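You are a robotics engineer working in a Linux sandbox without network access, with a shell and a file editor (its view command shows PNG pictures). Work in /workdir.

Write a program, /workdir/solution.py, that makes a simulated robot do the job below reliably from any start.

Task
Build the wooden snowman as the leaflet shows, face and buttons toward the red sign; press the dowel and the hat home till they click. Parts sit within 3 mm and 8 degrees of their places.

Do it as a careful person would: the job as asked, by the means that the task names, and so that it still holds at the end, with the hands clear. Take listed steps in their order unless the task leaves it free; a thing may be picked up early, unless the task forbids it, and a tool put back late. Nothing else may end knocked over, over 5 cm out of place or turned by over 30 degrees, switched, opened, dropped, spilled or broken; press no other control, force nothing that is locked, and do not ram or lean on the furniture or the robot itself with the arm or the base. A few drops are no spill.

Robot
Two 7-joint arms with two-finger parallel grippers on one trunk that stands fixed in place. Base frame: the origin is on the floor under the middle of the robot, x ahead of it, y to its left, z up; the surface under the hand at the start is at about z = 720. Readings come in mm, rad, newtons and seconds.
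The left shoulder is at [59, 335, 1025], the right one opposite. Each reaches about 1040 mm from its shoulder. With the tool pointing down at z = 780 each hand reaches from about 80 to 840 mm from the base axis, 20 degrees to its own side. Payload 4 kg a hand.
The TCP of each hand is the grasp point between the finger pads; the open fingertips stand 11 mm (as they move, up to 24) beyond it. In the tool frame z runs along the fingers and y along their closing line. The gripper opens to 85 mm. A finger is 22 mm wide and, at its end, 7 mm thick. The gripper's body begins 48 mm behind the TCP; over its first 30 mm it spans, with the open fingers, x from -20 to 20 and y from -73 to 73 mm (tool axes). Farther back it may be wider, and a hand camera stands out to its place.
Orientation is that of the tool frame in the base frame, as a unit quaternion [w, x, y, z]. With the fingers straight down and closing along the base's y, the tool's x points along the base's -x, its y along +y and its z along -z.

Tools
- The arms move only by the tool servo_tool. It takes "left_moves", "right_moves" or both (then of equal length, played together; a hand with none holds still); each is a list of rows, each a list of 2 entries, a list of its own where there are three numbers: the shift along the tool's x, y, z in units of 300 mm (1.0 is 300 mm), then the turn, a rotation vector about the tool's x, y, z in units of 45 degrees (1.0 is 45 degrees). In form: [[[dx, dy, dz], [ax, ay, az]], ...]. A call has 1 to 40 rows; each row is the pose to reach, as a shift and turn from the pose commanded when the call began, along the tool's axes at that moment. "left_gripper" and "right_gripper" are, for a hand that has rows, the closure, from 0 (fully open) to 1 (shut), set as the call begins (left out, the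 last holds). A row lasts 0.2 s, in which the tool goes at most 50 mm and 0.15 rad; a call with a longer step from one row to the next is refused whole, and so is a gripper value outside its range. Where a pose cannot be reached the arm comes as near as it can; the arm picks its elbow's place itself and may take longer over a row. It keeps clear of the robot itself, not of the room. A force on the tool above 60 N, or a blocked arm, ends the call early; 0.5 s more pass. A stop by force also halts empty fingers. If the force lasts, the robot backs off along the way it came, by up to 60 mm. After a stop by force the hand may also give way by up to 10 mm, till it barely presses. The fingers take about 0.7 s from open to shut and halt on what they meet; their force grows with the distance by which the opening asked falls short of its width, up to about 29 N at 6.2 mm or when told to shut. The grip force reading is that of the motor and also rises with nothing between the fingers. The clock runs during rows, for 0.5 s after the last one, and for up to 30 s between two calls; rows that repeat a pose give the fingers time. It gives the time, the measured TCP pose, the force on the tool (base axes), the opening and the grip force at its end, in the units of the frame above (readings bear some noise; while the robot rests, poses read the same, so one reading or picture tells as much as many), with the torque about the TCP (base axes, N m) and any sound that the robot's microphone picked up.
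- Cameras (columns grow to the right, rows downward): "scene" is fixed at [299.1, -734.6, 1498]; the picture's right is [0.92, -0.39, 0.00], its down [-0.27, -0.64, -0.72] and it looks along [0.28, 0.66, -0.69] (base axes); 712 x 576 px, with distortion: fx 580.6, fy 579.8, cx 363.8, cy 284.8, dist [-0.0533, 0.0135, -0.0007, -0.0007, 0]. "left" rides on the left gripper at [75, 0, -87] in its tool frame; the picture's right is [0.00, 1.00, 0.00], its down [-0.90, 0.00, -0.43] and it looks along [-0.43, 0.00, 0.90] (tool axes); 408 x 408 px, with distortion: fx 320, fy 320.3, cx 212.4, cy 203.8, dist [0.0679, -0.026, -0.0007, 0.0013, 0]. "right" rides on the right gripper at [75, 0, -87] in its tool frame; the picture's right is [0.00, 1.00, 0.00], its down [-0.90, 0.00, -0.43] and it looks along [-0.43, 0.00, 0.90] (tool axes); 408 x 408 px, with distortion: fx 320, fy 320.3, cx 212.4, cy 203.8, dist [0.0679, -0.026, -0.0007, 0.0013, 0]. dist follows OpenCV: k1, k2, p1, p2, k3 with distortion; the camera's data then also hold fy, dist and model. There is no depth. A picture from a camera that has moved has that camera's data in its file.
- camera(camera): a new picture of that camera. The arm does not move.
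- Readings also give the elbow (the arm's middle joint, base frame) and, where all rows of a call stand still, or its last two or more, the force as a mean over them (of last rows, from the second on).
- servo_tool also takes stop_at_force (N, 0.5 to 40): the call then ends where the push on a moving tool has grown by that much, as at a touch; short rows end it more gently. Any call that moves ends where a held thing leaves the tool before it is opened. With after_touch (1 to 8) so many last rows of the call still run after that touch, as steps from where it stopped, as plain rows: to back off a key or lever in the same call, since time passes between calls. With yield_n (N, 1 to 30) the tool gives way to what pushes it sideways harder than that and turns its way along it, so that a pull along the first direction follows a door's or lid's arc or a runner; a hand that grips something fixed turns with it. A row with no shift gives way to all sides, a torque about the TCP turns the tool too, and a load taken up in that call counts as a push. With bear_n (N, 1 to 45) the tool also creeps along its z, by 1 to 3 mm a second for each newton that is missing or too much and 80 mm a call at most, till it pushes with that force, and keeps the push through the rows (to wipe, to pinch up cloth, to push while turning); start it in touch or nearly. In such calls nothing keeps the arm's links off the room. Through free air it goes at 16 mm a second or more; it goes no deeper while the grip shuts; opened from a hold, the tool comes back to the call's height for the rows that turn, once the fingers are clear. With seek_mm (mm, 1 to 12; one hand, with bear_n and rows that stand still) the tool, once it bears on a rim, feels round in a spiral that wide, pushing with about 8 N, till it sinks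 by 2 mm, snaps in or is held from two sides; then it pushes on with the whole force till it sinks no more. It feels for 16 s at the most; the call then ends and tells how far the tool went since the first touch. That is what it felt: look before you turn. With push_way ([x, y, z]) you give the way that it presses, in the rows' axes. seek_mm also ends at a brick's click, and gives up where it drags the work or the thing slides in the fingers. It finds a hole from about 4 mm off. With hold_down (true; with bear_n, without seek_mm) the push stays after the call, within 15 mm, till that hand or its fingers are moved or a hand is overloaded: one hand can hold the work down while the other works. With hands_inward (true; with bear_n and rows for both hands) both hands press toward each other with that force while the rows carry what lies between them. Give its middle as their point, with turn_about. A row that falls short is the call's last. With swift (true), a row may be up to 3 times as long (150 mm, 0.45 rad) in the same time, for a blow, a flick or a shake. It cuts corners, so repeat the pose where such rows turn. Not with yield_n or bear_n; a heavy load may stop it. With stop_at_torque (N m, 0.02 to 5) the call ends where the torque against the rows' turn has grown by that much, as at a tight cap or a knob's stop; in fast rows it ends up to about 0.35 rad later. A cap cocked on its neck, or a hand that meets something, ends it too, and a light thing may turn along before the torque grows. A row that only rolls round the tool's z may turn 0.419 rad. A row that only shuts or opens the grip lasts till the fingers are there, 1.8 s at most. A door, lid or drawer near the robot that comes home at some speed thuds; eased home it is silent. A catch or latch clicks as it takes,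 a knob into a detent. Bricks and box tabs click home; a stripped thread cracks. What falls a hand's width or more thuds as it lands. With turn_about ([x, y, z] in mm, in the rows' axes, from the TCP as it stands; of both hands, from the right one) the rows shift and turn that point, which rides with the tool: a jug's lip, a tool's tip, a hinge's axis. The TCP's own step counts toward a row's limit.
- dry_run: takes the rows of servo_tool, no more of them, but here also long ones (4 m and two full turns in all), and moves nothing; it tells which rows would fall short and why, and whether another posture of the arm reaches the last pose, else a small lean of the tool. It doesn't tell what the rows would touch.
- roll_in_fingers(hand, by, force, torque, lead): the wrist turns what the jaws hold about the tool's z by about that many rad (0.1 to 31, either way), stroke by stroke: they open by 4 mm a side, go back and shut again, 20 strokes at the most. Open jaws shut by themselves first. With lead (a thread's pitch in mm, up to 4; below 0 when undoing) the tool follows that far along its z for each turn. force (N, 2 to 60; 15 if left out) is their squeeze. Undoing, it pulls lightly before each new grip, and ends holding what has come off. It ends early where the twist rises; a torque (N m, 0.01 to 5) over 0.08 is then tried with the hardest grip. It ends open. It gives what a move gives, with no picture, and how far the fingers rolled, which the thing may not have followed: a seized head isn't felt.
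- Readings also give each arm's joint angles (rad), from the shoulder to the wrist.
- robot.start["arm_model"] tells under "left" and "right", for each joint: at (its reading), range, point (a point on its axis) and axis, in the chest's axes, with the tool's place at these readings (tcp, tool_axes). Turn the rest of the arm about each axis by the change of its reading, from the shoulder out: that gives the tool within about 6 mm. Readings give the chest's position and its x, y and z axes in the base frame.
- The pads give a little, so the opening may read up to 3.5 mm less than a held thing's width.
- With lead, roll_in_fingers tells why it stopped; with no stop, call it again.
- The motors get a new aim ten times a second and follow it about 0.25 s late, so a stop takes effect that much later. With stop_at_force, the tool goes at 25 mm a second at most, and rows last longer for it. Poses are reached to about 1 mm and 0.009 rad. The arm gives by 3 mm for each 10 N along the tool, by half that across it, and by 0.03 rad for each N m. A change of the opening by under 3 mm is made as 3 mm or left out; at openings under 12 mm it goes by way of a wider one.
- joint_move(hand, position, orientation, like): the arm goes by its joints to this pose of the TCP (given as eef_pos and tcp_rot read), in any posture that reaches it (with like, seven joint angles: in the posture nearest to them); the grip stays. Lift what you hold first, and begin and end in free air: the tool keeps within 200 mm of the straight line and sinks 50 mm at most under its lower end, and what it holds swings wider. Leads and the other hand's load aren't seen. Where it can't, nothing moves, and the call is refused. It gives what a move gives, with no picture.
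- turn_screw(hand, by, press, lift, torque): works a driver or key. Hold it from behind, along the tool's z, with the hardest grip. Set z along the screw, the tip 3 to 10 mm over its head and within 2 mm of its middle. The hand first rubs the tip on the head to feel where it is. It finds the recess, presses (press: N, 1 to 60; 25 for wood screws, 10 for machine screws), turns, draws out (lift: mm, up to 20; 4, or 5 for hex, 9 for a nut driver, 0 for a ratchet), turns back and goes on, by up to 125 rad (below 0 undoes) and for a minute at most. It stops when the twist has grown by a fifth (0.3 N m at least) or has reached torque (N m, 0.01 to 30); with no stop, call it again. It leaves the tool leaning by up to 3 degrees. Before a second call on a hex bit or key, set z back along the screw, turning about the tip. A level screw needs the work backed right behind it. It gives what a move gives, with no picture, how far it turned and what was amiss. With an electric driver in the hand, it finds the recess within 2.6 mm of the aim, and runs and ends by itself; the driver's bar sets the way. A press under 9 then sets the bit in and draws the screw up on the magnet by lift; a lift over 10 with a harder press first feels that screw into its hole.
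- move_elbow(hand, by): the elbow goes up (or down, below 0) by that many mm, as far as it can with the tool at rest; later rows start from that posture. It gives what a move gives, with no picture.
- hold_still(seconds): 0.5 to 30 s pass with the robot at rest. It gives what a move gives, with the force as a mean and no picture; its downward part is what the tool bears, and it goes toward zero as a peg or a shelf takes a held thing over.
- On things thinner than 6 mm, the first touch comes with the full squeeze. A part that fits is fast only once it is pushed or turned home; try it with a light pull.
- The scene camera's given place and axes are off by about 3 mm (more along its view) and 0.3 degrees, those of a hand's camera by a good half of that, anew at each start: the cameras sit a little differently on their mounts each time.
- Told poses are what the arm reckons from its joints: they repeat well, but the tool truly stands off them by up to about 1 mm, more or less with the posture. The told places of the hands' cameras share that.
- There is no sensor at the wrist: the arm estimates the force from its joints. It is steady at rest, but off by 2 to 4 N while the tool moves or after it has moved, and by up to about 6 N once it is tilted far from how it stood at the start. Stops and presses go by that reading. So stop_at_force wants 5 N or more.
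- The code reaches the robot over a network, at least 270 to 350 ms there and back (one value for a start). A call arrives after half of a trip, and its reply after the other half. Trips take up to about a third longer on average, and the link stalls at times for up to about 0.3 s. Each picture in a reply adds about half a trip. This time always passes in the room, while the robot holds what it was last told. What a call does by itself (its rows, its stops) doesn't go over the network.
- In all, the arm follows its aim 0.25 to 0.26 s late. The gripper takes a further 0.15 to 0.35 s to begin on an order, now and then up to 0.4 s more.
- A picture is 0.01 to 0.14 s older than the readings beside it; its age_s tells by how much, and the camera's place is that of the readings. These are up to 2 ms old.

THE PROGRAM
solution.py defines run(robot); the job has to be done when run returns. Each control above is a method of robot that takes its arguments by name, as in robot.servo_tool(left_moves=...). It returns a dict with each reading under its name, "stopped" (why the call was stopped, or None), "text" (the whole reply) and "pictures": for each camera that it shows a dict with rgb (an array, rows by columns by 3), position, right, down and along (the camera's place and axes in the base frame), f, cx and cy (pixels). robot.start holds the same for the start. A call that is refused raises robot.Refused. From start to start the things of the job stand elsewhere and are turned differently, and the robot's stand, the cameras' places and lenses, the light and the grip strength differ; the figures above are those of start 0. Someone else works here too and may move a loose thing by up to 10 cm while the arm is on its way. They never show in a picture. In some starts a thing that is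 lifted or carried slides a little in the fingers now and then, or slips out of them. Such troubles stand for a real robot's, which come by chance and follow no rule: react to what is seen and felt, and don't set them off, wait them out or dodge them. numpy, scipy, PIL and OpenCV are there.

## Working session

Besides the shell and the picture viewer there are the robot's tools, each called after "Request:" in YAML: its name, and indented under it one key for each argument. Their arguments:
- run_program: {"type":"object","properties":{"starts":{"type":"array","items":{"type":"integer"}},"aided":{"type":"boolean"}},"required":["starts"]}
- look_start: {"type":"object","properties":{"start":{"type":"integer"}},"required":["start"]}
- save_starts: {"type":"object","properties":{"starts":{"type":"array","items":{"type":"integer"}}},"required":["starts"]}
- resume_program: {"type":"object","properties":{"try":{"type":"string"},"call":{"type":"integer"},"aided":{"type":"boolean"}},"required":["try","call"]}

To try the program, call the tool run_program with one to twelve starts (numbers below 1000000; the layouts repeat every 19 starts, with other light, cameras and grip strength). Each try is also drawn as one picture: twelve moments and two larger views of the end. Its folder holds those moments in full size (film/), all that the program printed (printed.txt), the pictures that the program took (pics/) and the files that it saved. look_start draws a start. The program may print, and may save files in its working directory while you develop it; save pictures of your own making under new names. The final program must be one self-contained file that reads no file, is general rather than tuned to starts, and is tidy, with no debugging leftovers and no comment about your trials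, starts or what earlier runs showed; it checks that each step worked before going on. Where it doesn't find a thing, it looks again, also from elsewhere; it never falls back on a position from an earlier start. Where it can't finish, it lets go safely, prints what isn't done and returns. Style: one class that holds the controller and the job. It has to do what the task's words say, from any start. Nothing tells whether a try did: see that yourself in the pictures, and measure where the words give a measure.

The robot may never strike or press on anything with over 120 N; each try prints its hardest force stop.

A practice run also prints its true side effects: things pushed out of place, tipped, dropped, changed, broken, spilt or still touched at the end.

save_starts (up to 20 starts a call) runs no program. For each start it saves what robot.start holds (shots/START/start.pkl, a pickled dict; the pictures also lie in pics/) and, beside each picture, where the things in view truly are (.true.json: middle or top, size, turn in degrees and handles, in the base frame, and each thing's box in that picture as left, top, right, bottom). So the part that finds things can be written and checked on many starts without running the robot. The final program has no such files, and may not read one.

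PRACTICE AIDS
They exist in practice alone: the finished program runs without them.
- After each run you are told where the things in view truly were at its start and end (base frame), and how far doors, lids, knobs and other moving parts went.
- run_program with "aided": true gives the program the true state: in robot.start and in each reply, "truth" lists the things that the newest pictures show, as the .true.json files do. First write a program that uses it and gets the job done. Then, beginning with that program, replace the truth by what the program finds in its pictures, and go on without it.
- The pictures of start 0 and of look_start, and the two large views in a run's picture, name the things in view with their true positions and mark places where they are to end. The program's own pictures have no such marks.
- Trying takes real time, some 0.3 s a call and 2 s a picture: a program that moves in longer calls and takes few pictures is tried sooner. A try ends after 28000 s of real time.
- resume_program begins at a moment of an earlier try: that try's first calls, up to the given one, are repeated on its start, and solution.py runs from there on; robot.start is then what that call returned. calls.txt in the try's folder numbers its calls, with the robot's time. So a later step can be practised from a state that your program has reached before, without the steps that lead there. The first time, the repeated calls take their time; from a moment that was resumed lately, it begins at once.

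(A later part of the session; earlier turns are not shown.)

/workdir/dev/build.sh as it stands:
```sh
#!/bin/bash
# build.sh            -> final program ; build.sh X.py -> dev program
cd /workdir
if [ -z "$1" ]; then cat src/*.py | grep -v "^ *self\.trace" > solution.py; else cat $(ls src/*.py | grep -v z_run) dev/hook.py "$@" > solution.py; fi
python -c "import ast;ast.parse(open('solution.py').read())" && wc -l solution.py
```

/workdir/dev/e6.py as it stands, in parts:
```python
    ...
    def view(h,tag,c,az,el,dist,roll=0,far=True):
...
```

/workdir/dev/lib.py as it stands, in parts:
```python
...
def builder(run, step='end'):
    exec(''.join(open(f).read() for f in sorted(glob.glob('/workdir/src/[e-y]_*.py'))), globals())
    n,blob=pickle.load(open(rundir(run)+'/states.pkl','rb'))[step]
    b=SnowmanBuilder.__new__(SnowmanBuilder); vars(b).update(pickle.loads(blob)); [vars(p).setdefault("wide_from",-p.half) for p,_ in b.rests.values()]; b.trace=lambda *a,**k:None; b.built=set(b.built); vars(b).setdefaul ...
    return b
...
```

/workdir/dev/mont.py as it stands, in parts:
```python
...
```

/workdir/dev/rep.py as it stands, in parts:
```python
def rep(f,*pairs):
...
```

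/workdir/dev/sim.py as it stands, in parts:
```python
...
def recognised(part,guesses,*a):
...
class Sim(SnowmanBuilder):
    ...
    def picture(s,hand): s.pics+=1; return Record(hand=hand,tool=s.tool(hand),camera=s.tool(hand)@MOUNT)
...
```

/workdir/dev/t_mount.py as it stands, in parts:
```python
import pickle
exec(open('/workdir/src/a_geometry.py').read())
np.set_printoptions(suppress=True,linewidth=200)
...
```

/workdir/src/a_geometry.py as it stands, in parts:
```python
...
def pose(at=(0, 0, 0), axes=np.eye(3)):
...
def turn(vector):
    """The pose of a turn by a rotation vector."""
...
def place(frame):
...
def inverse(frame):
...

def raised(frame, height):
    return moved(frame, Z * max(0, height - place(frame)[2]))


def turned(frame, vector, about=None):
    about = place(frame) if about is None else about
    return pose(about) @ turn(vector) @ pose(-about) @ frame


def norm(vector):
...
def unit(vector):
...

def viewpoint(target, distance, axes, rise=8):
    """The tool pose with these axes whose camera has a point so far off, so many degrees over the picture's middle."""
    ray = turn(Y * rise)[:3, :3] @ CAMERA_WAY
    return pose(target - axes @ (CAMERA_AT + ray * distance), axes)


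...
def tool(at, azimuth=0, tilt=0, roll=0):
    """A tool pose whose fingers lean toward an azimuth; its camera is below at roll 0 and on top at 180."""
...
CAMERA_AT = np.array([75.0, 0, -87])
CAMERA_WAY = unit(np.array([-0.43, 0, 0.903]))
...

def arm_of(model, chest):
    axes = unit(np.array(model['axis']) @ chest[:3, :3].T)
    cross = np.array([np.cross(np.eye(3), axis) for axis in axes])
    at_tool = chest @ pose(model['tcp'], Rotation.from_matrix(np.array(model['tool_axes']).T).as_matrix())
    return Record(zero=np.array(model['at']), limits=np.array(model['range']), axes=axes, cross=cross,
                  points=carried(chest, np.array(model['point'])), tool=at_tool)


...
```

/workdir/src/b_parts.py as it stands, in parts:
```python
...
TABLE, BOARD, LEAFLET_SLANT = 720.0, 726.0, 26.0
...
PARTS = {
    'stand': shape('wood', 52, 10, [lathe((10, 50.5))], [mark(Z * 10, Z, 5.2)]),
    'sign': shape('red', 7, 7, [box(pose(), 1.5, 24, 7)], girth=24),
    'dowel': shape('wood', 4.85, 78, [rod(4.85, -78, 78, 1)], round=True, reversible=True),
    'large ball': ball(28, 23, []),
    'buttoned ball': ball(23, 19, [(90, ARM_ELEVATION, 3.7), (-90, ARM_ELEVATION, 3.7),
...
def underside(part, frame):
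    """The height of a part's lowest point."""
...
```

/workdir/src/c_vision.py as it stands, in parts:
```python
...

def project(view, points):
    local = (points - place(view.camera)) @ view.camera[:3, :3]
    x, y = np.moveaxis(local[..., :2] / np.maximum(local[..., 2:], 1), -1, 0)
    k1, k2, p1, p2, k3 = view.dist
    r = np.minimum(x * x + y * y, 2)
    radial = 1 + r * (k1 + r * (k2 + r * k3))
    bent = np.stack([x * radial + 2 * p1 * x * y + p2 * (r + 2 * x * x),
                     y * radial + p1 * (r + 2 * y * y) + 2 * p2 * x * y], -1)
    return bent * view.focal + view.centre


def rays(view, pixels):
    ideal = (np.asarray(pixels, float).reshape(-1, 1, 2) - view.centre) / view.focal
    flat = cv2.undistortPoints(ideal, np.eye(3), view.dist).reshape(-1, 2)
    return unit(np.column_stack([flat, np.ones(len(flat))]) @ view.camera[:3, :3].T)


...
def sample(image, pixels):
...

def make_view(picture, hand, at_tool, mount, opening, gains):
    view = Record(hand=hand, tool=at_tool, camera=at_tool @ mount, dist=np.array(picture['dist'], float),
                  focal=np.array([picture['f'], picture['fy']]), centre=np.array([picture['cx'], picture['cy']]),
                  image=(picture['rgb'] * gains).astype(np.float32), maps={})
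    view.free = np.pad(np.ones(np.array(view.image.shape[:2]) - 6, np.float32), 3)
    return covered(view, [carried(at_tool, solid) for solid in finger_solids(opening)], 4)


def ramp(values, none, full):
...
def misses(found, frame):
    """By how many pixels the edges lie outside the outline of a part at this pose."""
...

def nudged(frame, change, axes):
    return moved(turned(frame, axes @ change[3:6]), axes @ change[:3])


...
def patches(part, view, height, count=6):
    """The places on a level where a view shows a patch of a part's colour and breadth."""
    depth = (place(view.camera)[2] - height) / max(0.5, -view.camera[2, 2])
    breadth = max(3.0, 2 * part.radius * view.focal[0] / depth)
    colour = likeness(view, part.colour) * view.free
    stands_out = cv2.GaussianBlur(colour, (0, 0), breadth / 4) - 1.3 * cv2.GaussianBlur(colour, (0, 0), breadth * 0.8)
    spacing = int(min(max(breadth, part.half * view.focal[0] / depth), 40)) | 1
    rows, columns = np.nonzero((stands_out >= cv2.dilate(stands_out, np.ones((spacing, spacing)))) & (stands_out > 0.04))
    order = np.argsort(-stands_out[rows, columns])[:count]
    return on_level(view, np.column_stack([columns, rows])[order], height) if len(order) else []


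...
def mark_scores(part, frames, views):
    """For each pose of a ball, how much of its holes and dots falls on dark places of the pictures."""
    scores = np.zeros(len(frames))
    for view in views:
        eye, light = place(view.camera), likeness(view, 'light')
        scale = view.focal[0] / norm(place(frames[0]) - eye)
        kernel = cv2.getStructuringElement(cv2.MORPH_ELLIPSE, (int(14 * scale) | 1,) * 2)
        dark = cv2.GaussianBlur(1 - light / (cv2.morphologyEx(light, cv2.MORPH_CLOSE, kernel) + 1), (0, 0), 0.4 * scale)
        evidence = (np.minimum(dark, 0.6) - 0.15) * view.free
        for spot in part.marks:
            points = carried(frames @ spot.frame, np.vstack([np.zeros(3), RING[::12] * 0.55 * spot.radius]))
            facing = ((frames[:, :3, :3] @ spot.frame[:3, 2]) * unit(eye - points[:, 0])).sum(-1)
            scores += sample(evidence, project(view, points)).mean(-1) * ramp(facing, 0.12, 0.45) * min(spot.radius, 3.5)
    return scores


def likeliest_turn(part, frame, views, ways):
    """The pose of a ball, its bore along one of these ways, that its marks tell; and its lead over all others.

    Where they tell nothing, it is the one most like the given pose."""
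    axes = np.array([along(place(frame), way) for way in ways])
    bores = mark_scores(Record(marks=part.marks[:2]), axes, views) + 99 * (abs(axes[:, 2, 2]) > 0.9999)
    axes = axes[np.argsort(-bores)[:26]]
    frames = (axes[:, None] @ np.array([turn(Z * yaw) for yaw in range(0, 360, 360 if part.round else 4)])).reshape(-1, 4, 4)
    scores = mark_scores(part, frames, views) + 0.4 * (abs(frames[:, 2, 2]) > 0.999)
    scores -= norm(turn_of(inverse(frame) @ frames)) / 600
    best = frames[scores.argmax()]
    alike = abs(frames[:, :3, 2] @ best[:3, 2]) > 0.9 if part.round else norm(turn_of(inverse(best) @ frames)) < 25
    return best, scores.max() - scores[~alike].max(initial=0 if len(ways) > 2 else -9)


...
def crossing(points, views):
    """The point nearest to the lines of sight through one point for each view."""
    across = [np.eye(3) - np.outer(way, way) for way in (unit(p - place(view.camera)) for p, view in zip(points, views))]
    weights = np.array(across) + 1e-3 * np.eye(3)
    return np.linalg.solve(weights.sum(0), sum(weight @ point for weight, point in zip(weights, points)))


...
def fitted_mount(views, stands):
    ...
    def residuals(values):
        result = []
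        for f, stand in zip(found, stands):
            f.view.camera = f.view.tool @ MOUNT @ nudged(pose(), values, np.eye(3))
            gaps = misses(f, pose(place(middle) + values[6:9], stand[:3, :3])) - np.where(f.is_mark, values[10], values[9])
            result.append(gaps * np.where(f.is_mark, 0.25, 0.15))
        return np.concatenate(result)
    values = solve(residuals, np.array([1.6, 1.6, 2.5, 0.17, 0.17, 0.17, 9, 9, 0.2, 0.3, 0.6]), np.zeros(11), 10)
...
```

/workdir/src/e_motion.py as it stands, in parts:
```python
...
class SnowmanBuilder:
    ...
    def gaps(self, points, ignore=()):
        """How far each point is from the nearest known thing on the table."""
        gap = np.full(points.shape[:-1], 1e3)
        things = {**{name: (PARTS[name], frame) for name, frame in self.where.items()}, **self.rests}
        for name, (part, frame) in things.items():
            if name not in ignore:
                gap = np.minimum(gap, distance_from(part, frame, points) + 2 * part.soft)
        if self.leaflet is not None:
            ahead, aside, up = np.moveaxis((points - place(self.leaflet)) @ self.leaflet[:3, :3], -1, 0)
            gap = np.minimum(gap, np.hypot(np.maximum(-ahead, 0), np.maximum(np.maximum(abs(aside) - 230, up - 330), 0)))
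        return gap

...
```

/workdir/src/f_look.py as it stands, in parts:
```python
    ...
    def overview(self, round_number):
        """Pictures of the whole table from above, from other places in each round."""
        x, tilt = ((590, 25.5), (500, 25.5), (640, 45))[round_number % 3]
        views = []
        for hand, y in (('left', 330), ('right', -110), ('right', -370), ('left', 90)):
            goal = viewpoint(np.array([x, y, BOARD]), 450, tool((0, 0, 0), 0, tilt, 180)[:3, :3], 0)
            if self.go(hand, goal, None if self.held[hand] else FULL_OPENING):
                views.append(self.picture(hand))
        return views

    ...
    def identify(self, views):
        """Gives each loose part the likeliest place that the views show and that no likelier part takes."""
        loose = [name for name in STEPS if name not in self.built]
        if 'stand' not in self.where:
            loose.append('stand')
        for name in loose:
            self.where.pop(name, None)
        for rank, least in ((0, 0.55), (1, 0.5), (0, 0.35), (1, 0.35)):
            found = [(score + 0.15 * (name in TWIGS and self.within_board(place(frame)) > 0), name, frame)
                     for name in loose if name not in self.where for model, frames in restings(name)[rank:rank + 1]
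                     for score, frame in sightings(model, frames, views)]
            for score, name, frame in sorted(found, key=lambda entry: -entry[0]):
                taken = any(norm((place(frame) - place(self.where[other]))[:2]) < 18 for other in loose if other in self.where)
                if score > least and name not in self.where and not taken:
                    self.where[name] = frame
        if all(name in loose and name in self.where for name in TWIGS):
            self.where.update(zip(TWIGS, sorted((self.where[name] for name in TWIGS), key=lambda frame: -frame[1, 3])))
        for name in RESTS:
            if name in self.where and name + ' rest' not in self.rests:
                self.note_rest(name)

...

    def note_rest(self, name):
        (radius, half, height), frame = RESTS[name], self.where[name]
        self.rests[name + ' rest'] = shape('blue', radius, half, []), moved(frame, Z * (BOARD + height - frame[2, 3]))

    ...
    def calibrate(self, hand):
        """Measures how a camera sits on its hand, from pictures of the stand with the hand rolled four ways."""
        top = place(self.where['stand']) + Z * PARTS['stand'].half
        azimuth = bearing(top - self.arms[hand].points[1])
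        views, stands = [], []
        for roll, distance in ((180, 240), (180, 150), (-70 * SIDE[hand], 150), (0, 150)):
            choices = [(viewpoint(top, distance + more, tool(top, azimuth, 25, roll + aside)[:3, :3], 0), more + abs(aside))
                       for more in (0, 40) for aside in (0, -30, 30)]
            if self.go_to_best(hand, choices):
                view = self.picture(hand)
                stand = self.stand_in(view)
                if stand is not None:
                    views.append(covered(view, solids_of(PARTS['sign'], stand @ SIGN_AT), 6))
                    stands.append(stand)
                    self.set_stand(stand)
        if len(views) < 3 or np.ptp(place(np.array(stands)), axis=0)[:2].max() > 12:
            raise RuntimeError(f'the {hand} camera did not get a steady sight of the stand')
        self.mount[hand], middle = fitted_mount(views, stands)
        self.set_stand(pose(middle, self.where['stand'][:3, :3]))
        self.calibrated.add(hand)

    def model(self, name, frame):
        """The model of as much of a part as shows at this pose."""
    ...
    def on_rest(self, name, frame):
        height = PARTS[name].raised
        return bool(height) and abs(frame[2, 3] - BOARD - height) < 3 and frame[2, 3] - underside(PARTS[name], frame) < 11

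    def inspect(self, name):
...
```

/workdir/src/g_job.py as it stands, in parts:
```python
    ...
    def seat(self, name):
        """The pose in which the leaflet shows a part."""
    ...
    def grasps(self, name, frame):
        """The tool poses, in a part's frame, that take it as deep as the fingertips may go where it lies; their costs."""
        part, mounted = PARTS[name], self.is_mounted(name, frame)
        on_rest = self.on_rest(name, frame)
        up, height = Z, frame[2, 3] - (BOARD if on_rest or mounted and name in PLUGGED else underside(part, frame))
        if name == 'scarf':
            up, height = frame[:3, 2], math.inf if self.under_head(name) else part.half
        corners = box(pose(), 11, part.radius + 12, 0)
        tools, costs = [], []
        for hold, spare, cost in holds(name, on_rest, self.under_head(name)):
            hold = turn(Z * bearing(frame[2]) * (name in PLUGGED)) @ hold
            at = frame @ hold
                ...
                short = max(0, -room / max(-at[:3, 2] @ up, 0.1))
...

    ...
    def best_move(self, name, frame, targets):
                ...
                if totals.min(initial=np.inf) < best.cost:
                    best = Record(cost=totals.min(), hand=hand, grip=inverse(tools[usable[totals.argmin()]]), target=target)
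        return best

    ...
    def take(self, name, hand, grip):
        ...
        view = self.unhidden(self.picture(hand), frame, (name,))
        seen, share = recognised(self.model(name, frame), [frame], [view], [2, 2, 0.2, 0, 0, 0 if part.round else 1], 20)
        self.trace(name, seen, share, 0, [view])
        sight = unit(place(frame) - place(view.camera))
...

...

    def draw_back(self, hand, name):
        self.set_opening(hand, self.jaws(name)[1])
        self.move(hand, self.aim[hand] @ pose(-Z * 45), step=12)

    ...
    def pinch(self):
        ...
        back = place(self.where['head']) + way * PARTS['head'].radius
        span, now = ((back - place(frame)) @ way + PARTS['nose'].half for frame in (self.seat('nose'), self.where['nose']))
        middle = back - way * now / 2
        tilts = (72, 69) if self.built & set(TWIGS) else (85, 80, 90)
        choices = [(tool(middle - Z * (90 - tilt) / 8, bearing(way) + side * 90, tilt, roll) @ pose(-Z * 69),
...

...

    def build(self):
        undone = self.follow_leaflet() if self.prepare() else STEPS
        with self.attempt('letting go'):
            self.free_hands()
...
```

```bash
cd /workdir && python - <<'E'
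exec(open('/workdir/dev/rep.py').read())
rep('c_vision.py',
('''    rows, columns = np.nonzero((stands_out >= cv2.dilate(stands_out, np.ones((spacing, spacing)))) & (stands_out > 0.04))
''','''    peaks = stands_out >= cv2.dilate(stands_out, np.ones((spacing, spacing)))
    rows, columns = np.nonzero(peaks & (stands_out > 0.04))
'''),
('''            scores += sample(evidence, project(view, points)).mean(-1) * ramp(facing, 0.12, 0.45) * min(spot.radius, 3.5)
''','''            weight = ramp(facing, 0.12, 0.45) * min(spot.radius, 3.5)
            scores += sample(evidence, project(view, points)).mean(-1) * weight
'''),
('''    frames = (axes[:, None] @ np.array([turn(Z * yaw) for yaw in range(0, 360, 360 if part.round else 4)])).reshape(-1, 4, 4)
''','''    yaws = np.array([turn(Z * yaw) for yaw in range(0, 360, 360 if part.round else 4)])
    frames = (axes[:, None] @ yaws).reshape(-1, 4, 4)
'''),
('''    across = [np.eye(3) - np.outer(way, way) for way in (unit(p - place(view.camera)) for p, view in zip(points, views))]
    weights = np.array(across) + 1e-3 * np.eye(3)
''','''    ways = [unit(point - place(view.camera)) for point, view in zip(points, views)]
    weights = np.array([1.001 * np.eye(3) - np.outer(way, way) for way in ways])
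'''),
('''            gaps = misses(f, pose(place(middle) + values[6:9], stand[:3, :3])) - np.where(f.is_mark, values[10], values[9])
            result.append(gaps * np.where(f.is_mark, 0.25, 0.15))
''','''            gaps = misses(f, pose(place(middle) + values[6:9], stand[:3, :3]))
            result.append(np.where(f.is_mark, 0.25 * (gaps - values[10]), 0.15 * (gaps - values[9])))
'''),
('def project(view, points):\n','def project(view, points):\n    """The pixels at which a view shows some points."""\n'),
('def rays(view, pixels):\n','def rays(view, pixels):\n    """The directions in which a view sees some pixels."""\n'),
('def make_view(picture, hand, at_tool, mount, opening, gains):\n','def make_view(picture, hand, at_tool, mount, opening, gains):\n    """A picture with its camera\'s pose and lens, its colours balanced and the fingers marked as unseen."""\n'),
('def nudged(frame, change, axes):\n','def nudged(frame, change, axes):\n    """A pose after three shifts and three turns along the given axes."""\n'),
)
rep('e_motion.py',
('''            gap = np.minimum(gap, np.hypot(np.maximum(-ahead, 0), np.maximum(np.maximum(abs(aside) - 230, up - 330), 0)))
''','''            beyond_edge = np.maximum(abs(aside) - 230, up - 330)
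            gap = np.minimum(gap, np.hypot(np.maximum(-ahead, 0), np.maximum(beyond_edge, 0)))
'''))
rep('f_look.py',
('''                taken = any(norm((place(frame) - place(self.where[other]))[:2]) < 18 for other in loose if other in self.where)
''','''                taken = any(norm((place(frame) - place(self.where[other]))[:2]) < 18
                            for other in loose if other in self.where)
'''),
('''            choices = [(viewpoint(top, distance + more, tool(top, azimuth, 25, roll + aside)[:3, :3], 0), more + abs(aside))
                       for more in (0, 40) for aside in (0, -30, 30)]
''','''            choices = [(viewpoint(top, distance + more, tool(top, azimuth, 25, roll + aside)), more + abs(aside))
                       for more in (0, 40) for aside in (0, -30, 30)]
'''),
("tool((0, 0, 0), 0, tilt, 180)[:3, :3], 0)","tool((0, 0, 0), 0, tilt, 180))"),
('''        height = PARTS[name].raised
        return bool(height) and abs(frame[2, 3] - BOARD - height) < 3 and frame[2, 3] - underside(PARTS[name], frame) < 11
''','''        part, height = PARTS[name], frame[2, 3]
        return bool(part.raised) and abs(height - BOARD - part.raised) < 3 and height - underside(part, frame) < 11
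'''),
("    def note_rest(self, name):\n",'    def note_rest(self, name):\n        """Notes what a part rests on as a thing to keep clear of."""\n'),
)
rep('a_geometry.py',
('''def viewpoint(target, distance, axes, rise=8):
    """The tool pose with these axes whose camera has a point so far off, so many degrees over the picture's middle."""
    ray = turn(Y * rise)[:3, :3] @ CAMERA_WAY
    return pose(target - axes @ (CAMERA_AT + ray * distance), axes)
''','''def viewpoint(target, distance, attitude):
    """The tool pose, turned like this, whose camera has a point so far off in the middle of its picture."""
    axes = attitude[:3, :3]
    return pose(target - axes @ (CAMERA_AT + CAMERA_WAY * distance), axes)
'''),
('def raised(frame, height):\n','def raised(frame, height):\n    """A pose lifted to at least this height."""\n'),
('def turned(frame, vector, about=None):\n','def turned(frame, vector, about=None):\n    """A pose turned by a rotation vector of the base frame, about its own place or another point."""\n'),
('def arm_of(model, chest):\n','def arm_of(model, chest):\n    """The robot\'s model of an arm, in the base frame."""\n'),
)
rep('g_job.py',
('''"""The tool poses, in a part's frame, that take it as deep as the fingertips may go where it lies; their costs."""''',
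 '''"""The tool poses, in a part's frame, that take it as deep as the fingertips may go, and their costs."""'''),
('''                    best = Record(cost=totals.min(), hand=hand, grip=inverse(tools[usable[totals.argmin()]]), target=target)
''','''                    grip = inverse(tools[usable[totals.argmin()]])
                    best = Record(cost=totals.min(), hand=hand, grip=grip, target=target)
'''),
('''        seen, share = recognised(self.model(name, frame), [frame], [view], [2, 2, 0.2, 0, 0, 0 if part.round else 1], 20)
''','''        spread = [2, 2, 0.2, 0, 0, 0 if part.round else 1]
        seen, share = recognised(self.model(name, frame), [frame], [view], spread, 20)
'''),
('''        span, now = ((back - place(frame)) @ way + PARTS['nose'].half for frame in (self.seat('nose'), self.where['nose']))
''','''        span, now = ((back - place(frame)) @ way + PARTS['nose'].half
                     for frame in (self.seat('nose'), self.where['nose']))
'''),
("    def draw_back(self, hand, name):\n",'    def draw_back(self, hand, name):\n        """Opens the fingers just wide enough for a part and takes them off it."""\n'),
("    def build(self):\n",'    def build(self):\n        """Does the job, clears the hands away and tells how it went."""\n'),
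)
E
grep -n "viewpoint" src/*.py; awk 'length>120 {print FILENAME":"FNR": "$0}' src/*.py; dev/build.sh
(OMP_NUM_THREADS=1 timeout 560 python dev/sim.py "[2]" "[0,3,5,8,11,12,15]" > /tmp/s1.log 2>&1 &); OMP_NUM_THREADS=1 timeout 560 python dev/sim.py "[3]" "[1,2,6,7,9,13,16]"; sleep 20; cat /tmp/s1.log
```

```text
src/a_geometry.py:111:def viewpoint(target, distance, attitude):
src/f_look.py:31:            goal = viewpoint(np.array([x, y, BOARD]), 450, tool((0, 0, 0), 0, tilt, 180))
src/f_look.py:122:            choices = [(viewpoint(top, distance + more, tool(top, azimuth, 25, roll + aside)), more + abs(aside))
1947 solution.py
L1 seed 3 stand [595. -65.] UNDONE ['dowel', 'large ball', 'buttoned ball', 'scarf', 'head', 'brim', 'crown', 'nose', 'left twig', 'right twig'] rows 212 swings 0 pics 17 plans 0 room 0.49 low 25.7 4s moved ['brim']
      6 >> dowel AttributeError("'Sim' object has no attribute 'home'") ['amend']
L2 seed 3 stand [595. -65.] UNDONE ['dowel', 'large ball', 'buttoned ball', 'scarf', 'head', 'brim', 'crown', 'nose', 'left twig', 'right twig'] rows 203 swings 0 pics 17 plans 0 room 0.43 low 34.1 3s moved ['scarf', 'crown']
      6 >> dowel AttributeError("'Sim' object has no attribute 'home'") ['amend']
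L6 seed 3 stand [584.  66.] UNDONE ['dowel', 'large ball', 'buttoned ball', 'scarf', 'head', 'brim', 'crown', 'nose', 'left twig', 'right twig'] rows 194 swings 1 pics 17 plans 0 room 0.50 low 30.8 4s moved ['stand', 'scarf', 'right twig']
      6 >> dowel AttributeError("'Sim' object has no attribute 'home'") ['amend']
L7 seed 3 stand [595. -16.] UNDONE ['dowel', 'large ball', 'buttoned ball', 'scarf', 'head', 'brim', 'crown', 'nose', 'left twig', 'right twig'] rows 219 swings 0 pics 17 plans 0 room 0.35 low 26.3 4s moved ['scarf', 'right twig']
      6 >> dowel AttributeError("'Sim' object has no attribute 'home'") ['amend']
L9 seed 3 stand [574. -86.] UNDONE ['dowel', 'large ball', 'buttoned ball', 'scarf', 'head', 'brim', 'crown', 'nose', 'left twig', 'right twig'] rows 200 swings 0 pics 17 plans 0 room 0.74 low 26.0 3s moved ['stand', 'large ball', 'left twig']
      6 >> dowel AttributeError("'Sim' object has no attribute 'home'") ['amend']
L13 seed 3 stand [ 646. -115.] UNDONE ['dowel', 'large ball', 'buttoned ball', 'scarf', 'head', 'brim', 'crown', 'nose', 'left twig', 'right twig'] rows 203 swings 0 pics 17 plans 0 room 0.47 low 36.0 3s moved ['brim', 'crown']
      6 >> dowel AttributeError("'Sim' object has no attribute 'home'") ['amend']
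L16 seed 3 stand [ 596. -115.] UNDONE ['dowel', 'large ball', 'buttoned ball', 'scarf', 'head', 'brim', 'crown', 'nose', 'left twig', 'right twig'] rows 177 swings 0 pics 17 plans 0 room 0.67 low 34.7 3s moved ['dowel', 'large ball']
      6 >> dowel AttributeError("'Sim' object has no attribute 'home'") ['amend']
L0 seed 2 stand [595. -66.] UNDONE ['dowel', 'large ball', 'buttoned ball', 'scarf', 'head', 'brim', 'crown', 'nose', 'left twig', 'right twig'] rows 205 swings 0 pics 17 plans 0 room 0.49 low 22.5 4s moved ['large ball', 'head', 'brim', 'left twig']
      6 >> dowel AttributeError("'Sim' object has no attribute 'home'") ['amend']
L3 seed 2 stand [ 645. -115.] UNDONE ['dowel', 'large ball', 'buttoned ball', 'scarf', 'head', 'brim', 'crown', 'nose', 'left twig', 'right twig'] rows 172 swings 0 pics 17 plans 0 room 0.49 low 36.4 2s moved ['large ball', 'buttoned ball', 'head', 'crown']
      6 >> dowel AttributeError("'Sim' object has no attribute 'home'") ['amend']
L5 seed 2 stand [595. -65.] UNDONE ['dowel', 'large ball', 'buttoned ball', 'scarf', 'head', 'brim', 'crown', 'nose', 'left twig', 'right twig'] rows 206 swings 0 pics 17 plans 0 room 0.46 low 34.3 2s moved ['buttoned ball', 'scarf', 'brim']
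      6 >> dowel AttributeError("'Sim' object has no attribute 'home'") ['amend']
L8 seed 2 stand [594. -65.] UNDONE ['dowel', 'large ball', 'buttoned ball', 'scarf', 'head', 'brim', 'crown', 'nose', 'left twig', 'right twig'] rows 198 swings 0 pics 17 plans 0 room 0.48 low 25.3 3s moved ['large ball', 'head', 'brim', 'right twig']
      6 >> dowel AttributeError("'Sim' object has no attribute 'home'") ['amend']
L11 seed 2 stand [595. -65.] UNDONE ['dowel', 'large ball', 'buttoned ball', 'scarf', 'head', 'brim', 'crown', 'nose', 'left twig', 'right twig'] rows 208 swings 0 pics 17 plans 0 room 0.31 low 35.0 3s moved ['buttoned ball']
      6 >> dowel AttributeError("'Sim' object has no attribute 'home'") ['amend']
L12 seed 2 stand [ 594. -115.] UNDONE ['dowel', 'large ball', 'buttoned ball', 'scarf', 'head', 'brim', 'crown', 'nose', 'left twig', 'right twig'] rows 210 swings 0 pics 17 plans 0 room 0.52 low 35.1 3s moved ['scarf']
      6 >> dowel AttributeError("'Sim' object has no attribute 'home'") ['amend']
L15 seed 2 stand [595. -15.] UNDONE ['dowel', 'large ball', 'buttoned ball', 'scarf', 'head', 'brim', 'crown', 'nose', 'left twig', 'right twig'] rows 190 swings 1 pics 17 plans 0 room 0.25 low 34.3 3s moved ['dowel', 'crown', 'right twig']
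      6 >> dowel AttributeError("'Sim' object has no attribute 'home'") ['amend']
```

```bash
cd /workdir && sed -i "s/vars(b).setdefault('tried',\[\])$/vars(b).setdefault('tried',[]); vars(b).setdefault('home',vars(b).get('snapped'))/" dev/lib.py && grep -n "'home'" dev/lib.py | cut -c1-60
(OMP_NUM_THREADS=1 timeout 560 python dev/sim.py "[2]" "[0,3,5,8,11,12,15]" > /tmp/s1.log 2>&1 &); OMP_NUM_THREADS=1 timeout 540 python dev/sim.py "[3]" "[1,2,6,7,9,13,16]"; sleep 20; cat /tmp/s1.log
```

```text
56:    b=SnowmanBuilder.__new__(SnowmanBuilder); vars(b).upd
L1 seed 3 stand [595. -65.] ok rows 2947 swings 11 pics 113 plans 12 room 0.03 low 6.4 43s moved ['brim']
L2 seed 3 stand [595. -65.] ok rows 3387 swings 19 pics 136 plans 13 room 0.11 low 7.5 57s moved ['scarf', 'crown']
L6 seed 3 stand [584.  66.] ok rows 3597 swings 15 pics 139 plans 14 room 0.06 low 9.2 56s moved ['stand', 'scarf', 'right twig']
L7 seed 3 stand [595. -16.] ok rows 3773 swings 15 pics 145 plans 15 room 0.08 low 5.4 58s moved ['scarf', 'right twig']
L9 seed 3 stand [574. -86.] ok rows 3010 swings 13 pics 118 plans 13 room 0.10 low 7.5 41s moved ['stand', 'large ball', 'left twig']
L13 seed 3 stand [ 646. -115.] ok rows 3279 swings 21 pics 132 plans 12 room 0.15 low 5.4 62s moved ['brim', 'crown']
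L16 seed 3 stand [ 596. -115.] ok rows 3291 swings 17 pics 134 plans 13 room 0.06 low 5.6 55s moved ['dowel', 'large ball']
L0 seed 2 stand [595. -66.] ok rows 3147 swings 9 pics 118 plans 13 room 0.14 low 8.6 48s moved ['large ball', 'head', 'brim', 'left twig']
L3 seed 2 stand [ 645. -115.] ok rows 3526 swings 20 pics 138 plans 14 room 0.11 low 4.0 54s moved ['large ball', 'buttoned ball', 'head', 'crown']
L5 seed 2 stand [595. -65.] ok rows 3497 swings 14 pics 138 plans 14 room -0.02 low 6.4 49s moved ['buttoned ball', 'scarf', 'brim']
L8 seed 2 stand [594. -65.] ok rows 3714 swings 13 pics 148 plans 16 room -0.02 low 7.4 61s moved ['large ball', 'head', 'brim', 'right twig']
L11 seed 2 stand [595. -65.] ok rows 3484 swings 16 pics 138 plans 13 room 0.04 low -3.5 48s moved ['buttoned ball']
      1 lowest ball 44 51 [769. 245. 783.] 23.0 held large ball gaps -3.5 23 tool [762. 254. 787.]
      1 LOW -3.5 left row 0/17 noarm -3.5 {'dowel': 2.7} ['carry', 'insert', 'sight', 'hover', 'go_to_best', 'go']
L12 seed 2 stand [ 594. -115.] ok rows 3715 swings 18 pics 152 plans 17 room 0.07 low 5.4 72s moved ['scarf']
L15 seed 2 stand [595. -15.] ok rows 3612 swings 19 pics 138 plans 14 room 0.04 low 5.4 57s moved ['dowel', 'crown', 'right twig']
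```

```bash
cd /workdir && dev/build.sh && grep -c "trace" solution.py; rm -rf src_051; cp -r src src_051; cp solution.py dev/final_051.py
```

```text
1947 solution.py
0
```

Request:
run_program:
  starts: [200,201,202,203,204,205,206,207,208,209,210,211]

```text
start 200: the program ran to its end; ended at 1851 s after 820 calls; force stops 0; side effects: none; picture: runs/051_start200/film.png
truly, at the start (base frame, mm): large ball middle [671.0, 57.0, 749.0], turned -143.0 degrees; buttoned ball middle [499.0, 37.0, 745.0], turned 97.0 degrees; felt scarf middle [684.0, 268.0, 730.0], turned -136.0 degrees; snowman head middle [522.0, 115.0, 742.0], turned 112.0 degrees; hat brim middle [705.0, -285.0, 737.0], turned -90.0 degrees; carrot nose middle [585.0, 205.0, 742.0], turned 180.0 degrees; twig arm middle [565.0, 297.0, 742.0], turned 90.0 degrees; twig arm middle [575.0, -397.0, 742.0], turned -90.0 degrees; long dowel middle [715.0, -185.0, 804.0], turned 180.0 degrees; hat crown middle [715.0, -461.0, 739.0], turned -67.0 degrees; log stand middle [645.0, -65.0, 743.0], turned -90.0 degrees; snowman project board middle [625.0, -65.0, 738.0], turned -90.0 degrees
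truly, at the end (base frame, mm): large ball middle [645.0, -65.0, 769.0], turned -143.0 degrees; buttoned ball middle [645.0, -65.0, 811.0], turned -90.0 degrees; felt scarf middle [650.0, -62.0, 834.0], turned -90.0 degrees; snowman head middle [645.0, -64.0, 854.0], turned -86.0 degrees; hat brim middle [645.0, -64.0, 872.0], turned 122.0 degrees; carrot nose middle [618.0, -66.0, 854.0], turned -176.0 degrees; twig arm middle [645.0, -28.0, 828.0], turned 91.0 degrees; twig arm middle [646.0, -101.0, 828.0], turned -90.0 degrees; hat crown middle [645.0, -64.0, 888.0], turned 141.0 degrees
nose: the fingers missed the nose
The snowman is built.

start 201: the program ran to its end; ended at 1377 s after 672 calls; force stops 0; side effects: none; picture: runs/051_start201/film.png
truly, at the start (base frame, mm): large ball middle [782.0, 270.0, 743.0], turned 124.0 degrees; buttoned ball middle [448.0, -374.0, 745.0], turned 144.0 degrees; felt scarf middle [472.0, 290.0, 730.0], turned 123.0 degrees; snowman head middle [368.0, 158.0, 736.0], turned -81.0 degrees; hat brim middle [655.0, -285.0, 737.0], turned -90.0 degrees; carrot nose middle [535.0, 205.0, 742.0], turned 180.0 degrees; twig arm middle [515.0, 297.0, 742.0], turned 90.0 degrees; twig arm middle [525.0, -397.0, 742.0], turned -90.0 degrees; long dowel middle [665.0, -185.0, 804.0], turned 180.0 degrees; hat crown middle [593.0, -370.0, 739.0], turned -24.0 degrees; log stand middle [595.0, -65.0, 743.0], turned -90.0 degrees; snowman project board middle [575.0, -65.0, 738.0], turned -90.0 degrees; snowman leaflet middle [850.0, -26.0, 853.0], turned -91.0 degrees
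truly, at the end (base frame, mm): large ball middle [595.0, -65.0, 769.0], turned -175.0 degrees; buttoned ball middle [595.0, -64.0, 811.0], turned -90.0 degrees; felt scarf middle [599.0, -62.0, 834.0], turned -90.0 degrees; snowman head middle [595.0, -64.0, 854.0], turned -90.0 degrees; hat brim middle [594.0, -64.0, 872.0], turned -120.0 degrees; carrot nose middle [568.0, -64.0, 854.0], turned 180.0 degrees; twig arm middle [595.0, -28.0, 828.0], turned 89.0 degrees; twig arm middle [594.0, -101.0, 828.0], turned -91.0 degrees; hat crown middle [595.0, -64.0, 888.0], turned 155.0 degrees
The snowman is built.

start 202: the program ran to its end; ended at 1401 s after 677 calls; force stops 0; side effects: none; picture: runs/051_start202/film.png
truly, at the start (base frame, mm): large ball middle [620.0, 38.0, 749.0], turned 47.0 degrees; buttoned ball middle [472.0, -452.0, 745.0], turned 18.0 degrees; felt scarf middle [455.0, 219.0, 730.0], turned 145.0 degrees; snowman head middle [509.0, 18.0, 742.0], turned 30.0 degrees; hat brim middle [655.0, -335.0, 737.0], turned -90.0 degrees; carrot nose middle [535.0, 155.0, 742.0], turned 180.0 degrees; twig arm middle [515.0, 247.0, 742.0], turned 90.0 degrees; twig arm middle [525.0, -447.0, 742.0], turned -90.0 degrees; long dowel middle [665.0, -235.0, 804.0], turned -180.0 degrees; hat crown middle [628.0, -447.0, 739.0], turned 52.0 degrees; log stand middle [595.0, -115.0, 743.0], turned -90.0 degrees; snowman project board middle [575.0, -115.0, 738.0], turned -90.0 degrees; snowman leaflet middle [864.0, -157.0, 853.0], turned -89.0 degrees
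truly, at the end (base frame, mm): large ball middle [595.0, -115.0, 769.0], turned 108.0 degrees; buttoned ball middle [595.0, -114.0, 811.0], turned -92.0 degrees; felt scarf middle [599.0, -110.0, 834.0], turned 160.0 degrees; snowman head middle [595.0, -114.0, 854.0], turned -89.0 degrees; hat brim middle [595.0, -114.0, 872.0], turned 30.0 degrees; carrot nose middle [568.0, -114.0, 854.0], turned -179.0 degrees; twig arm middle [596.0, -77.0, 828.0], turned 88.0 degrees; twig arm middle [594.0, -151.0, 828.0], turned -91.0 degrees; hat crown middle [595.0, -114.0, 888.0], turned 53.0 degrees; log stand middle [595.0, -115.0, 743.0], turned -90.0 degrees; snowman project board middle [575.0, -115.0, 738.0], turned -90.0 degrees
dowel: the dowel slipped out of the fingers
scarf: cannot see how the scarf sits in the fingers
The snowman is built.

start 203: the program ran to its end; ended at 1519 s after 710 calls; force stops 0; side effects: none; picture: runs/051_start203/film.png
truly, at the start (base frame, mm): large ball middle [687.0, 76.0, 749.0], turned -77.0 degrees; buttoned ball middle [536.0, 1.0, 745.0], turned 81.0 degrees; felt scarf middle [603.0, 317.0, 730.0], turned -165.0 degrees; snowman head middle [605.0, -3.0, 742.0], turned 79.0 degrees; hat brim middle [705.0, -335.0, 737.0], turned -90.0 degrees; carrot nose middle [585.0, 155.0, 742.0], turned 180.0 degrees; twig arm middle [565.0, 247.0, 742.0], turned 90.0 degrees; twig arm middle [575.0, -447.0, 742.0], turned -90.0 degrees; long dowel middle [715.0, -235.0, 804.0], turned -180.0 degrees; hat crown middle [615.0, -447.0, 739.0], turned 174.0 degrees; log stand middle [645.0, -115.0, 743.0], turned -90.0 degrees; snowman project board middle [625.0, -115.0, 738.0], turned -90.0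 degrees
truly, at the end (base frame, mm): large ball middle [644.0, -114.0, 769.0], turned -18.0 degrees; buttoned ball middle [644.0, -114.0, 811.0], turned -89.0 degrees; felt scarf middle [649.0, -111.0, 834.0], turned -89.0 degrees; snowman head middle [644.0, -114.0, 854.0], turned -89.0 degrees; hat brim middle [644.0, -114.0, 872.0], turned 27.0 degrees; carrot nose middle [617.0, -114.0, 854.0], turned -179.0 degrees; twig arm middle [644.0, -77.0, 828.0], turned 91.0 degrees; twig arm middle [645.0, -150.0, 828.0], turned -89.0 degrees; hat crown middle [644.0, -114.0, 888.0], turned -127.0 degrees
scarf: cannot see how the scarf sits in the fingers
The snowman is built.

start 204: the program ran to its end; ended at 1490 s after 696 calls; force stops 0; side effects: none; picture: runs/051_start204/film.png
truly, at the start (base frame, mm): large ball middle [666.0, 128.0, 749.0], turned 78.0 degrees; buttoned ball middle [595.0, -299.0, 745.0], turned 8.0 degrees; felt scarf middle [513.0, 346.0, 730.0], turned -103.0 degrees; snowman head middle [637.0, 40.0, 742.0], turned -106.0 degrees; hat brim middle [705.0, -285.0, 737.0], turned -90.0 degrees; carrot nose middle [585.0, 205.0, 742.0], turned 180.0 degrees; twig arm middle [565.0, 297.0, 742.0], turned 90.0 degrees; twig arm middle [575.0, -397.0, 742.0], turned -90.0 degrees; long dowel middle [715.0, -185.0, 804.0], turned 180.0 degrees; hat crown middle [677.0, -346.0, 739.0], turned -74.0 degrees; log stand middle [645.0, -65.0, 743.0], turned -90.0 degrees; snowman project board middle [625.0, -65.0, 738.0], turned -90.0 degrees
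truly, at the end (base frame, mm): large ball middle [645.0, -65.0, 769.0], turned 78.0 degrees; buttoned ball middle [644.0, -65.0, 811.0], turned -90.0 degrees; felt scarf middle [649.0, -63.0, 834.0], turned -90.0 degrees; snowman head middle [644.0, -64.0, 854.0], turned -89.0 degrees; hat brim middle [644.0, -64.0, 872.0], turned 0.0 degrees; carrot nose middle [617.0, -64.0, 854.0], turned -180.0 degrees; twig arm middle [644.0, -29.0, 828.0], turned 90.0 degrees; twig arm middle [643.0, -102.0, 828.0], turned -91.0 degrees; hat crown middle [644.0, -65.0, 888.0], turned -72.0 degrees
The snowman is built.

start 205: the program ran to its end; ended at 1574 s after 739 calls; force stops 0; side effects: none; picture: runs/051_start205/film.png
truly, at the start (base frame, mm): large ball middle [647.0, 185.0, 749.0], turned -19.0 degrees; buttoned ball middle [566.0, -180.0, 745.0], turned -157.0 degrees; felt scarf middle [420.0, 322.0, 728.0], turned -43.0 degrees; snowman head middle [365.0, 238.0, 736.0], turned 7.0 degrees; hat brim middle [655.0, -235.0, 737.0], turned -90.0 degrees; carrot nose middle [535.0, 255.0, 742.0], turned 180.0 degrees; twig arm middle [515.0, 347.0, 742.0], turned 90.0 degrees; twig arm middle [525.0, -347.0, 742.0], turned -90.0 degrees; long dowel middle [665.0, -135.0, 804.0], turned 180.0 degrees; hat crown middle [664.0, -398.0, 739.0], turned -166.0 degrees; log stand middle [595.0, -15.0, 743.0], turned -90.0 degrees; snowman project board middle [575.0, -15.0, 738.0], turned -90.0 degrees
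truly, at the end (base frame, mm): large ball middle [594.0, -16.0, 769.0], turned 72.0 degrees; buttoned ball middle [594.0, -15.0, 811.0], turned -88.0 degrees; felt scarf middle [598.0, -13.0, 834.0], turned -88.0 degrees; snowman head middle [594.0, -15.0, 854.0], turned -90.0 degrees; hat brim middle [594.0, -15.0, 872.0], turned 178.0 degrees; carrot nose middle [567.0, -15.0, 854.0], turned 179.0 degrees; twig arm middle [593.0, 22.0, 828.0], turned 92.0 degrees; twig arm middle [594.0, -52.0, 828.0], turned -89.0 degrees; hat crown middle [593.0, -15.0, 888.0], turned 44.0 degrees
scarf: the fingers missed the scarf
The snowman is built.

start 206: the program ran to its end; ended at 1797 s after 840 calls; force stops 0; side effects: none; picture: runs/051_start206/film.png
truly, at the start (base frame, mm): large ball middle [697.0, 123.0, 749.0], turned -78.0 degrees; buttoned ball middle [440.0, -86.0, 745.0], turned -94.0 degrees; felt scarf middle [422.0, 219.0, 729.0], turned 101.0 degrees; snowman head middle [496.0, 18.0, 742.0], turned -92.0 degrees; hat brim middle [655.0, -335.0, 737.0], turned -90.0 degrees; carrot nose middle [535.0, 155.0, 742.0], turned 180.0 degrees; twig arm middle [515.0, 247.0, 742.0], turned 90.0 degrees; twig arm middle [525.0, -447.0, 742.0], turned -90.0 degrees; long dowel middle [665.0, -235.0, 804.0], turned -180.0 degrees; hat crown middle [590.0, -388.0, 739.0], turned -54.0 degrees; log stand middle [595.0, -115.0, 743.0], turned -90.0 degrees; snowman project board middle [575.0, -115.0, 738.0], turned -90.0 degrees
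truly, at the end (base frame, mm): large ball middle [596.0, -114.0, 769.0], turned -19.0 degrees; buttoned ball middle [595.0, -114.0, 811.0], turned -90.0 degrees; felt scarf middle [599.0, -110.0, 834.0], turned 163.0 degrees; snowman head middle [596.0, -114.0, 854.0], turned -90.0 degrees; hat brim middle [596.0, -114.0, 872.0], turned -90.0 degrees; carrot nose middle [569.0, -114.0, 854.0], turned 179.0 degrees; twig arm middle [595.0, -77.0, 828.0], turned 90.0 degrees; twig arm middle [595.0, -151.0, 828.0], turned -90.0 degrees; hat crown middle [596.0, -114.0, 888.0], turned -25.0 degrees; snowman project board middle [575.0, -115.0, 738.0], turned -90.0 degrees; log stand middle [596.0, -114.0, 743.0], turned -90.0 degrees
scarf: cannot see how the scarf sits in the fingers
scarf: cannot see how the scarf sits in the fingers
nose: the nose slipped out of the fingers
The snowman is built.

start 207: the program ran to its end; ended at 1274 s after 616 calls; force stops 0; side effects: none; picture: runs/051_start207/film.png
truly, at the start (base frame, mm): large ball middle [702.0, -72.0, 749.0], turned -114.0 degrees; buttoned ball middle [462.0, -367.0, 745.0], turned 74.0 degrees; felt scarf middle [697.0, 199.0, 730.0], turned 97.0 degrees; snowman head middle [543.0, 133.0, 742.0], turned 84.0 degrees; hat brim middle [655.0, -285.0, 737.0], turned -90.0 degrees; carrot nose middle [535.0, 205.0, 742.0], turned 180.0 degrees; twig arm middle [515.0, 297.0, 742.0], turned 90.0 degrees; twig arm middle [525.0, -397.0, 742.0], turned -90.0 degrees; long dowel middle [665.0, -185.0, 804.0], turned 180.0 degrees; hat crown middle [617.0, -349.0, 739.0], turned -146.0 degrees; log stand middle [595.0, -65.0, 743.0], turned -90.0 degrees; snowman project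 board middle [575.0, -65.0, 738.0], turned -90.0 degrees; snowman leaflet middle [857.0, -70.0, 853.0], turned -88.0 degrees
truly, at the end (base frame, mm): large ball middle [595.0, -67.0, 769.0], turned -25.0 degrees; buttoned ball middle [595.0, -66.0, 811.0], turned -92.0 degrees; felt scarf middle [599.0, -64.0, 834.0], turned -92.0 degrees; snowman head middle [595.0, -66.0, 854.0], turned -92.0 degrees; hat brim middle [594.0, -66.0, 872.0], turned -31.0 degrees; carrot nose middle [568.0, -65.0, 854.0], turned 178.0 degrees; twig arm middle [596.0, -30.0, 828.0], turned 89.0 degrees; twig arm middle [593.0, -103.0, 828.0], turned -93.0 degrees; hat crown middle [594.0, -66.0, 888.0], turned 95.0 degrees
The snowman is built.

start 208: the program ran to its end; ended at 1548 s after 744 calls; force stops 0; side effects: none; picture: runs/051_start208/film.png
truly, at the start (base frame, mm): large ball middle [752.0, 124.0, 749.0], turned 6.0 degrees; buttoned ball middle [533.0, -310.0, 745.0], turned 66.0 degrees; felt scarf middle [527.0, 147.0, 730.0], turned 65.0 degrees; snowman head middle [609.0, -264.0, 742.0], turned 109.0 degrees; hat brim middle [705.0, -335.0, 737.0], turned -90.0 degrees; carrot nose middle [585.0, 155.0, 742.0], turned 180.0 degrees; twig arm middle [565.0, 247.0, 742.0], turned 90.0 degrees; twig arm middle [575.0, -447.0, 742.0], turned -90.0 degrees; long dowel middle [715.0, -235.0, 804.0], turned 180.0 degrees; hat crown middle [677.0, -496.0, 739.0], turned -30.0 degrees; log stand middle [645.0, -115.0, 743.0], turned -90.0 degrees; snowman project board middle [625.0, -115.0, 738.0], turned -90.0 degrees
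truly, at the end (base frame, mm): large ball middle [644.0, -114.0, 769.0], turned 67.0 degrees; buttoned ball middle [645.0, -113.0, 811.0], turned -89.0 degrees; felt scarf middle [649.0, -111.0, 834.0], turned -89.0 degrees; snowman head middle [645.0, -113.0, 854.0], turned -89.0 degrees; hat brim middle [645.0, -113.0, 872.0], turned -30.0 degrees; carrot nose middle [618.0, -113.0, 854.0], turned -180.0 degrees; twig arm middle [644.0, -76.0, 828.0], turned 91.0 degrees; twig arm middle [645.0, -150.0, 828.0], turned -90.0 degrees; hat crown middle [645.0, -113.0, 888.0], turned -90.0 degrees
scarf: cannot see how the scarf sits in the fingers
The snowman is built.

start 209: the program ran to its end; ended at 1533 s after 714 calls; force stops 0; side effects: none; picture: runs/051_start209/film.png
truly, at the start (base frame, mm): large ball middle [694.0, 38.0, 749.0], turned -54.0 degrees; buttoned ball middle [582.0, -268.0, 745.0], turned 175.0 degrees; felt scarf middle [468.0, 360.0, 730.0], turned 104.0 degrees; snowman head middle [505.0, 144.0, 742.0], turned -152.0 degrees; hat brim middle [655.0, -285.0, 737.0], turned -90.0 degrees; carrot nose middle [535.0, 205.0, 742.0], turned 180.0 degrees; twig arm middle [515.0, 297.0, 742.0], turned 90.0 degrees; twig arm middle [525.0, -397.0, 742.0], turned -90.0 degrees; long dowel middle [665.0, -185.0, 804.0], turned 180.0 degrees; hat crown middle [599.0, -403.0, 739.0], turned -66.0 degrees; log stand middle [595.0, -65.0, 743.0], turned -90.0 degrees; snowman project board middle [575.0, -65.0, 738.0], turned -90.0 degrees; snowman leaflet middle [869.0, -136.0, 853.0], turned -95.0 degrees
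truly, at the end (base frame, mm): large ball middle [596.0, -64.0, 769.0], turned 5.0 degrees; buttoned ball middle [596.0, -64.0, 811.0], turned -89.0 degrees; felt scarf middle [600.0, -62.0, 834.0], turned -89.0 degrees; snowman head middle [596.0, -64.0, 854.0], turned -90.0 degrees; hat brim middle [596.0, -64.0, 872.0], turned 150.0 degrees; carrot nose middle [569.0, -64.0, 854.0], turned 180.0 degrees; twig arm middle [595.0, -28.0, 828.0], turned 90.0 degrees; twig arm middle [596.0, -101.0, 828.0], turned -89.0 degrees; hat crown middle [595.0, -64.0, 888.0], turned 85.0 degrees
The snowman is built.

start 210: the program ran to its end; ended at 1276 s after 601 calls; force stops 0; side effects: none; picture: runs/051_start210/film.png
truly, at the start (base frame, mm): large ball middle [644.0, 58.0, 749.0], turned -107.0 degrees; buttoned ball middle [434.0, -125.0, 745.0], turned -71.0 degrees; felt scarf middle [665.0, 297.0, 730.0], turned 118.0 degrees; snowman head middle [472.0, 55.0, 742.0], turned 160.0 degrees; hat brim middle [655.0, -285.0, 737.0], turned -90.0 degrees; carrot nose middle [535.0, 205.0, 742.0], turned 180.0 degrees; twig arm middle [515.0, 297.0, 742.0], turned 90.0 degrees; twig arm middle [525.0, -397.0, 742.0], turned -90.0 degrees; long dowel middle [665.0, -185.0, 804.0], turned 180.0 degrees; hat crown middle [671.0, -455.0, 739.0], turned -57.0 degrees; log stand middle [595.0, -65.0, 743.0], turned -90.0 degrees; snowman project board middle [575.0, -65.0, 738.0], turned -90.0 degrees
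truly, at the end (base frame, mm): large ball middle [594.0, -63.0, 769.0], turned -48.0 degrees; buttoned ball middle [594.0, -63.0, 811.0], turned -91.0 degrees; felt scarf middle [599.0, -60.0, 834.0], turned -91.0 degrees; snowman head middle [594.0, -62.0, 854.0], turned -93.0 degrees; hat brim middle [594.0, -62.0, 872.0], turned 85.0 degrees; carrot nose middle [567.0, -61.0, 854.0], turned 178.0 degrees; twig arm middle [594.0, -26.0, 828.0], turned 89.0 degrees; twig arm middle [594.0, -99.0, 828.0], turned -91.0 degrees; hat crown middle [594.0, -62.0, 889.0], turned 94.0 degrees
The snowman is built.

start 211: the program ran to its end; ended at 1518 s after 721 calls; force stops 0; side effects: none; picture: runs/051_start211/film.png
truly, at the start (base frame, mm): large ball middle [616.0, 63.0, 749.0], turned 120.0 degrees; buttoned ball middle [468.0, -334.0, 745.0], turned -176.0 degrees; felt scarf middle [613.0, 285.0, 730.0], turned -152.0 degrees; snowman head middle [432.0, -205.0, 742.0], turned -155.0 degrees; hat brim middle [655.0, -285.0, 737.0], turned -90.0 degrees; carrot nose middle [535.0, 205.0, 742.0], turned 180.0 degrees; twig arm middle [515.0, 297.0, 742.0], turned 90.0 degrees; twig arm middle [525.0, -397.0, 742.0], turned -90.0 degrees; long dowel middle [665.0, -185.0, 804.0], turned 180.0 degrees; hat crown middle [612.0, -413.0, 739.0], turned -43.0 degrees; log stand middle [595.0, -65.0, 743.0], turned -90.0 degrees; snowman project board middle [575.0, -65.0, 738.0], turned -90.0 degrees
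truly, at the end (base frame, mm): large ball middle [595.0, -65.0, 769.0], turned 179.0 degrees; buttoned ball middle [594.0, -65.0, 811.0], turned -92.0 degrees; felt scarf middle [599.0, -62.0, 834.0], turned -92.0 degrees; snowman head middle [594.0, -64.0, 854.0], turned -91.0 degrees; hat brim middle [594.0, -64.0, 872.0], turned -149.0 degrees; carrot nose middle [567.0, -64.0, 854.0], turned -180.0 degrees; twig arm middle [595.0, -28.0, 828.0], turned 88.0 degrees; twig arm middle [593.0, -101.0, 828.0], turned -92.0 degrees; hat crown middle [594.0, -65.0, 888.0], turned 77.0 degrees
The snowman is built.
```

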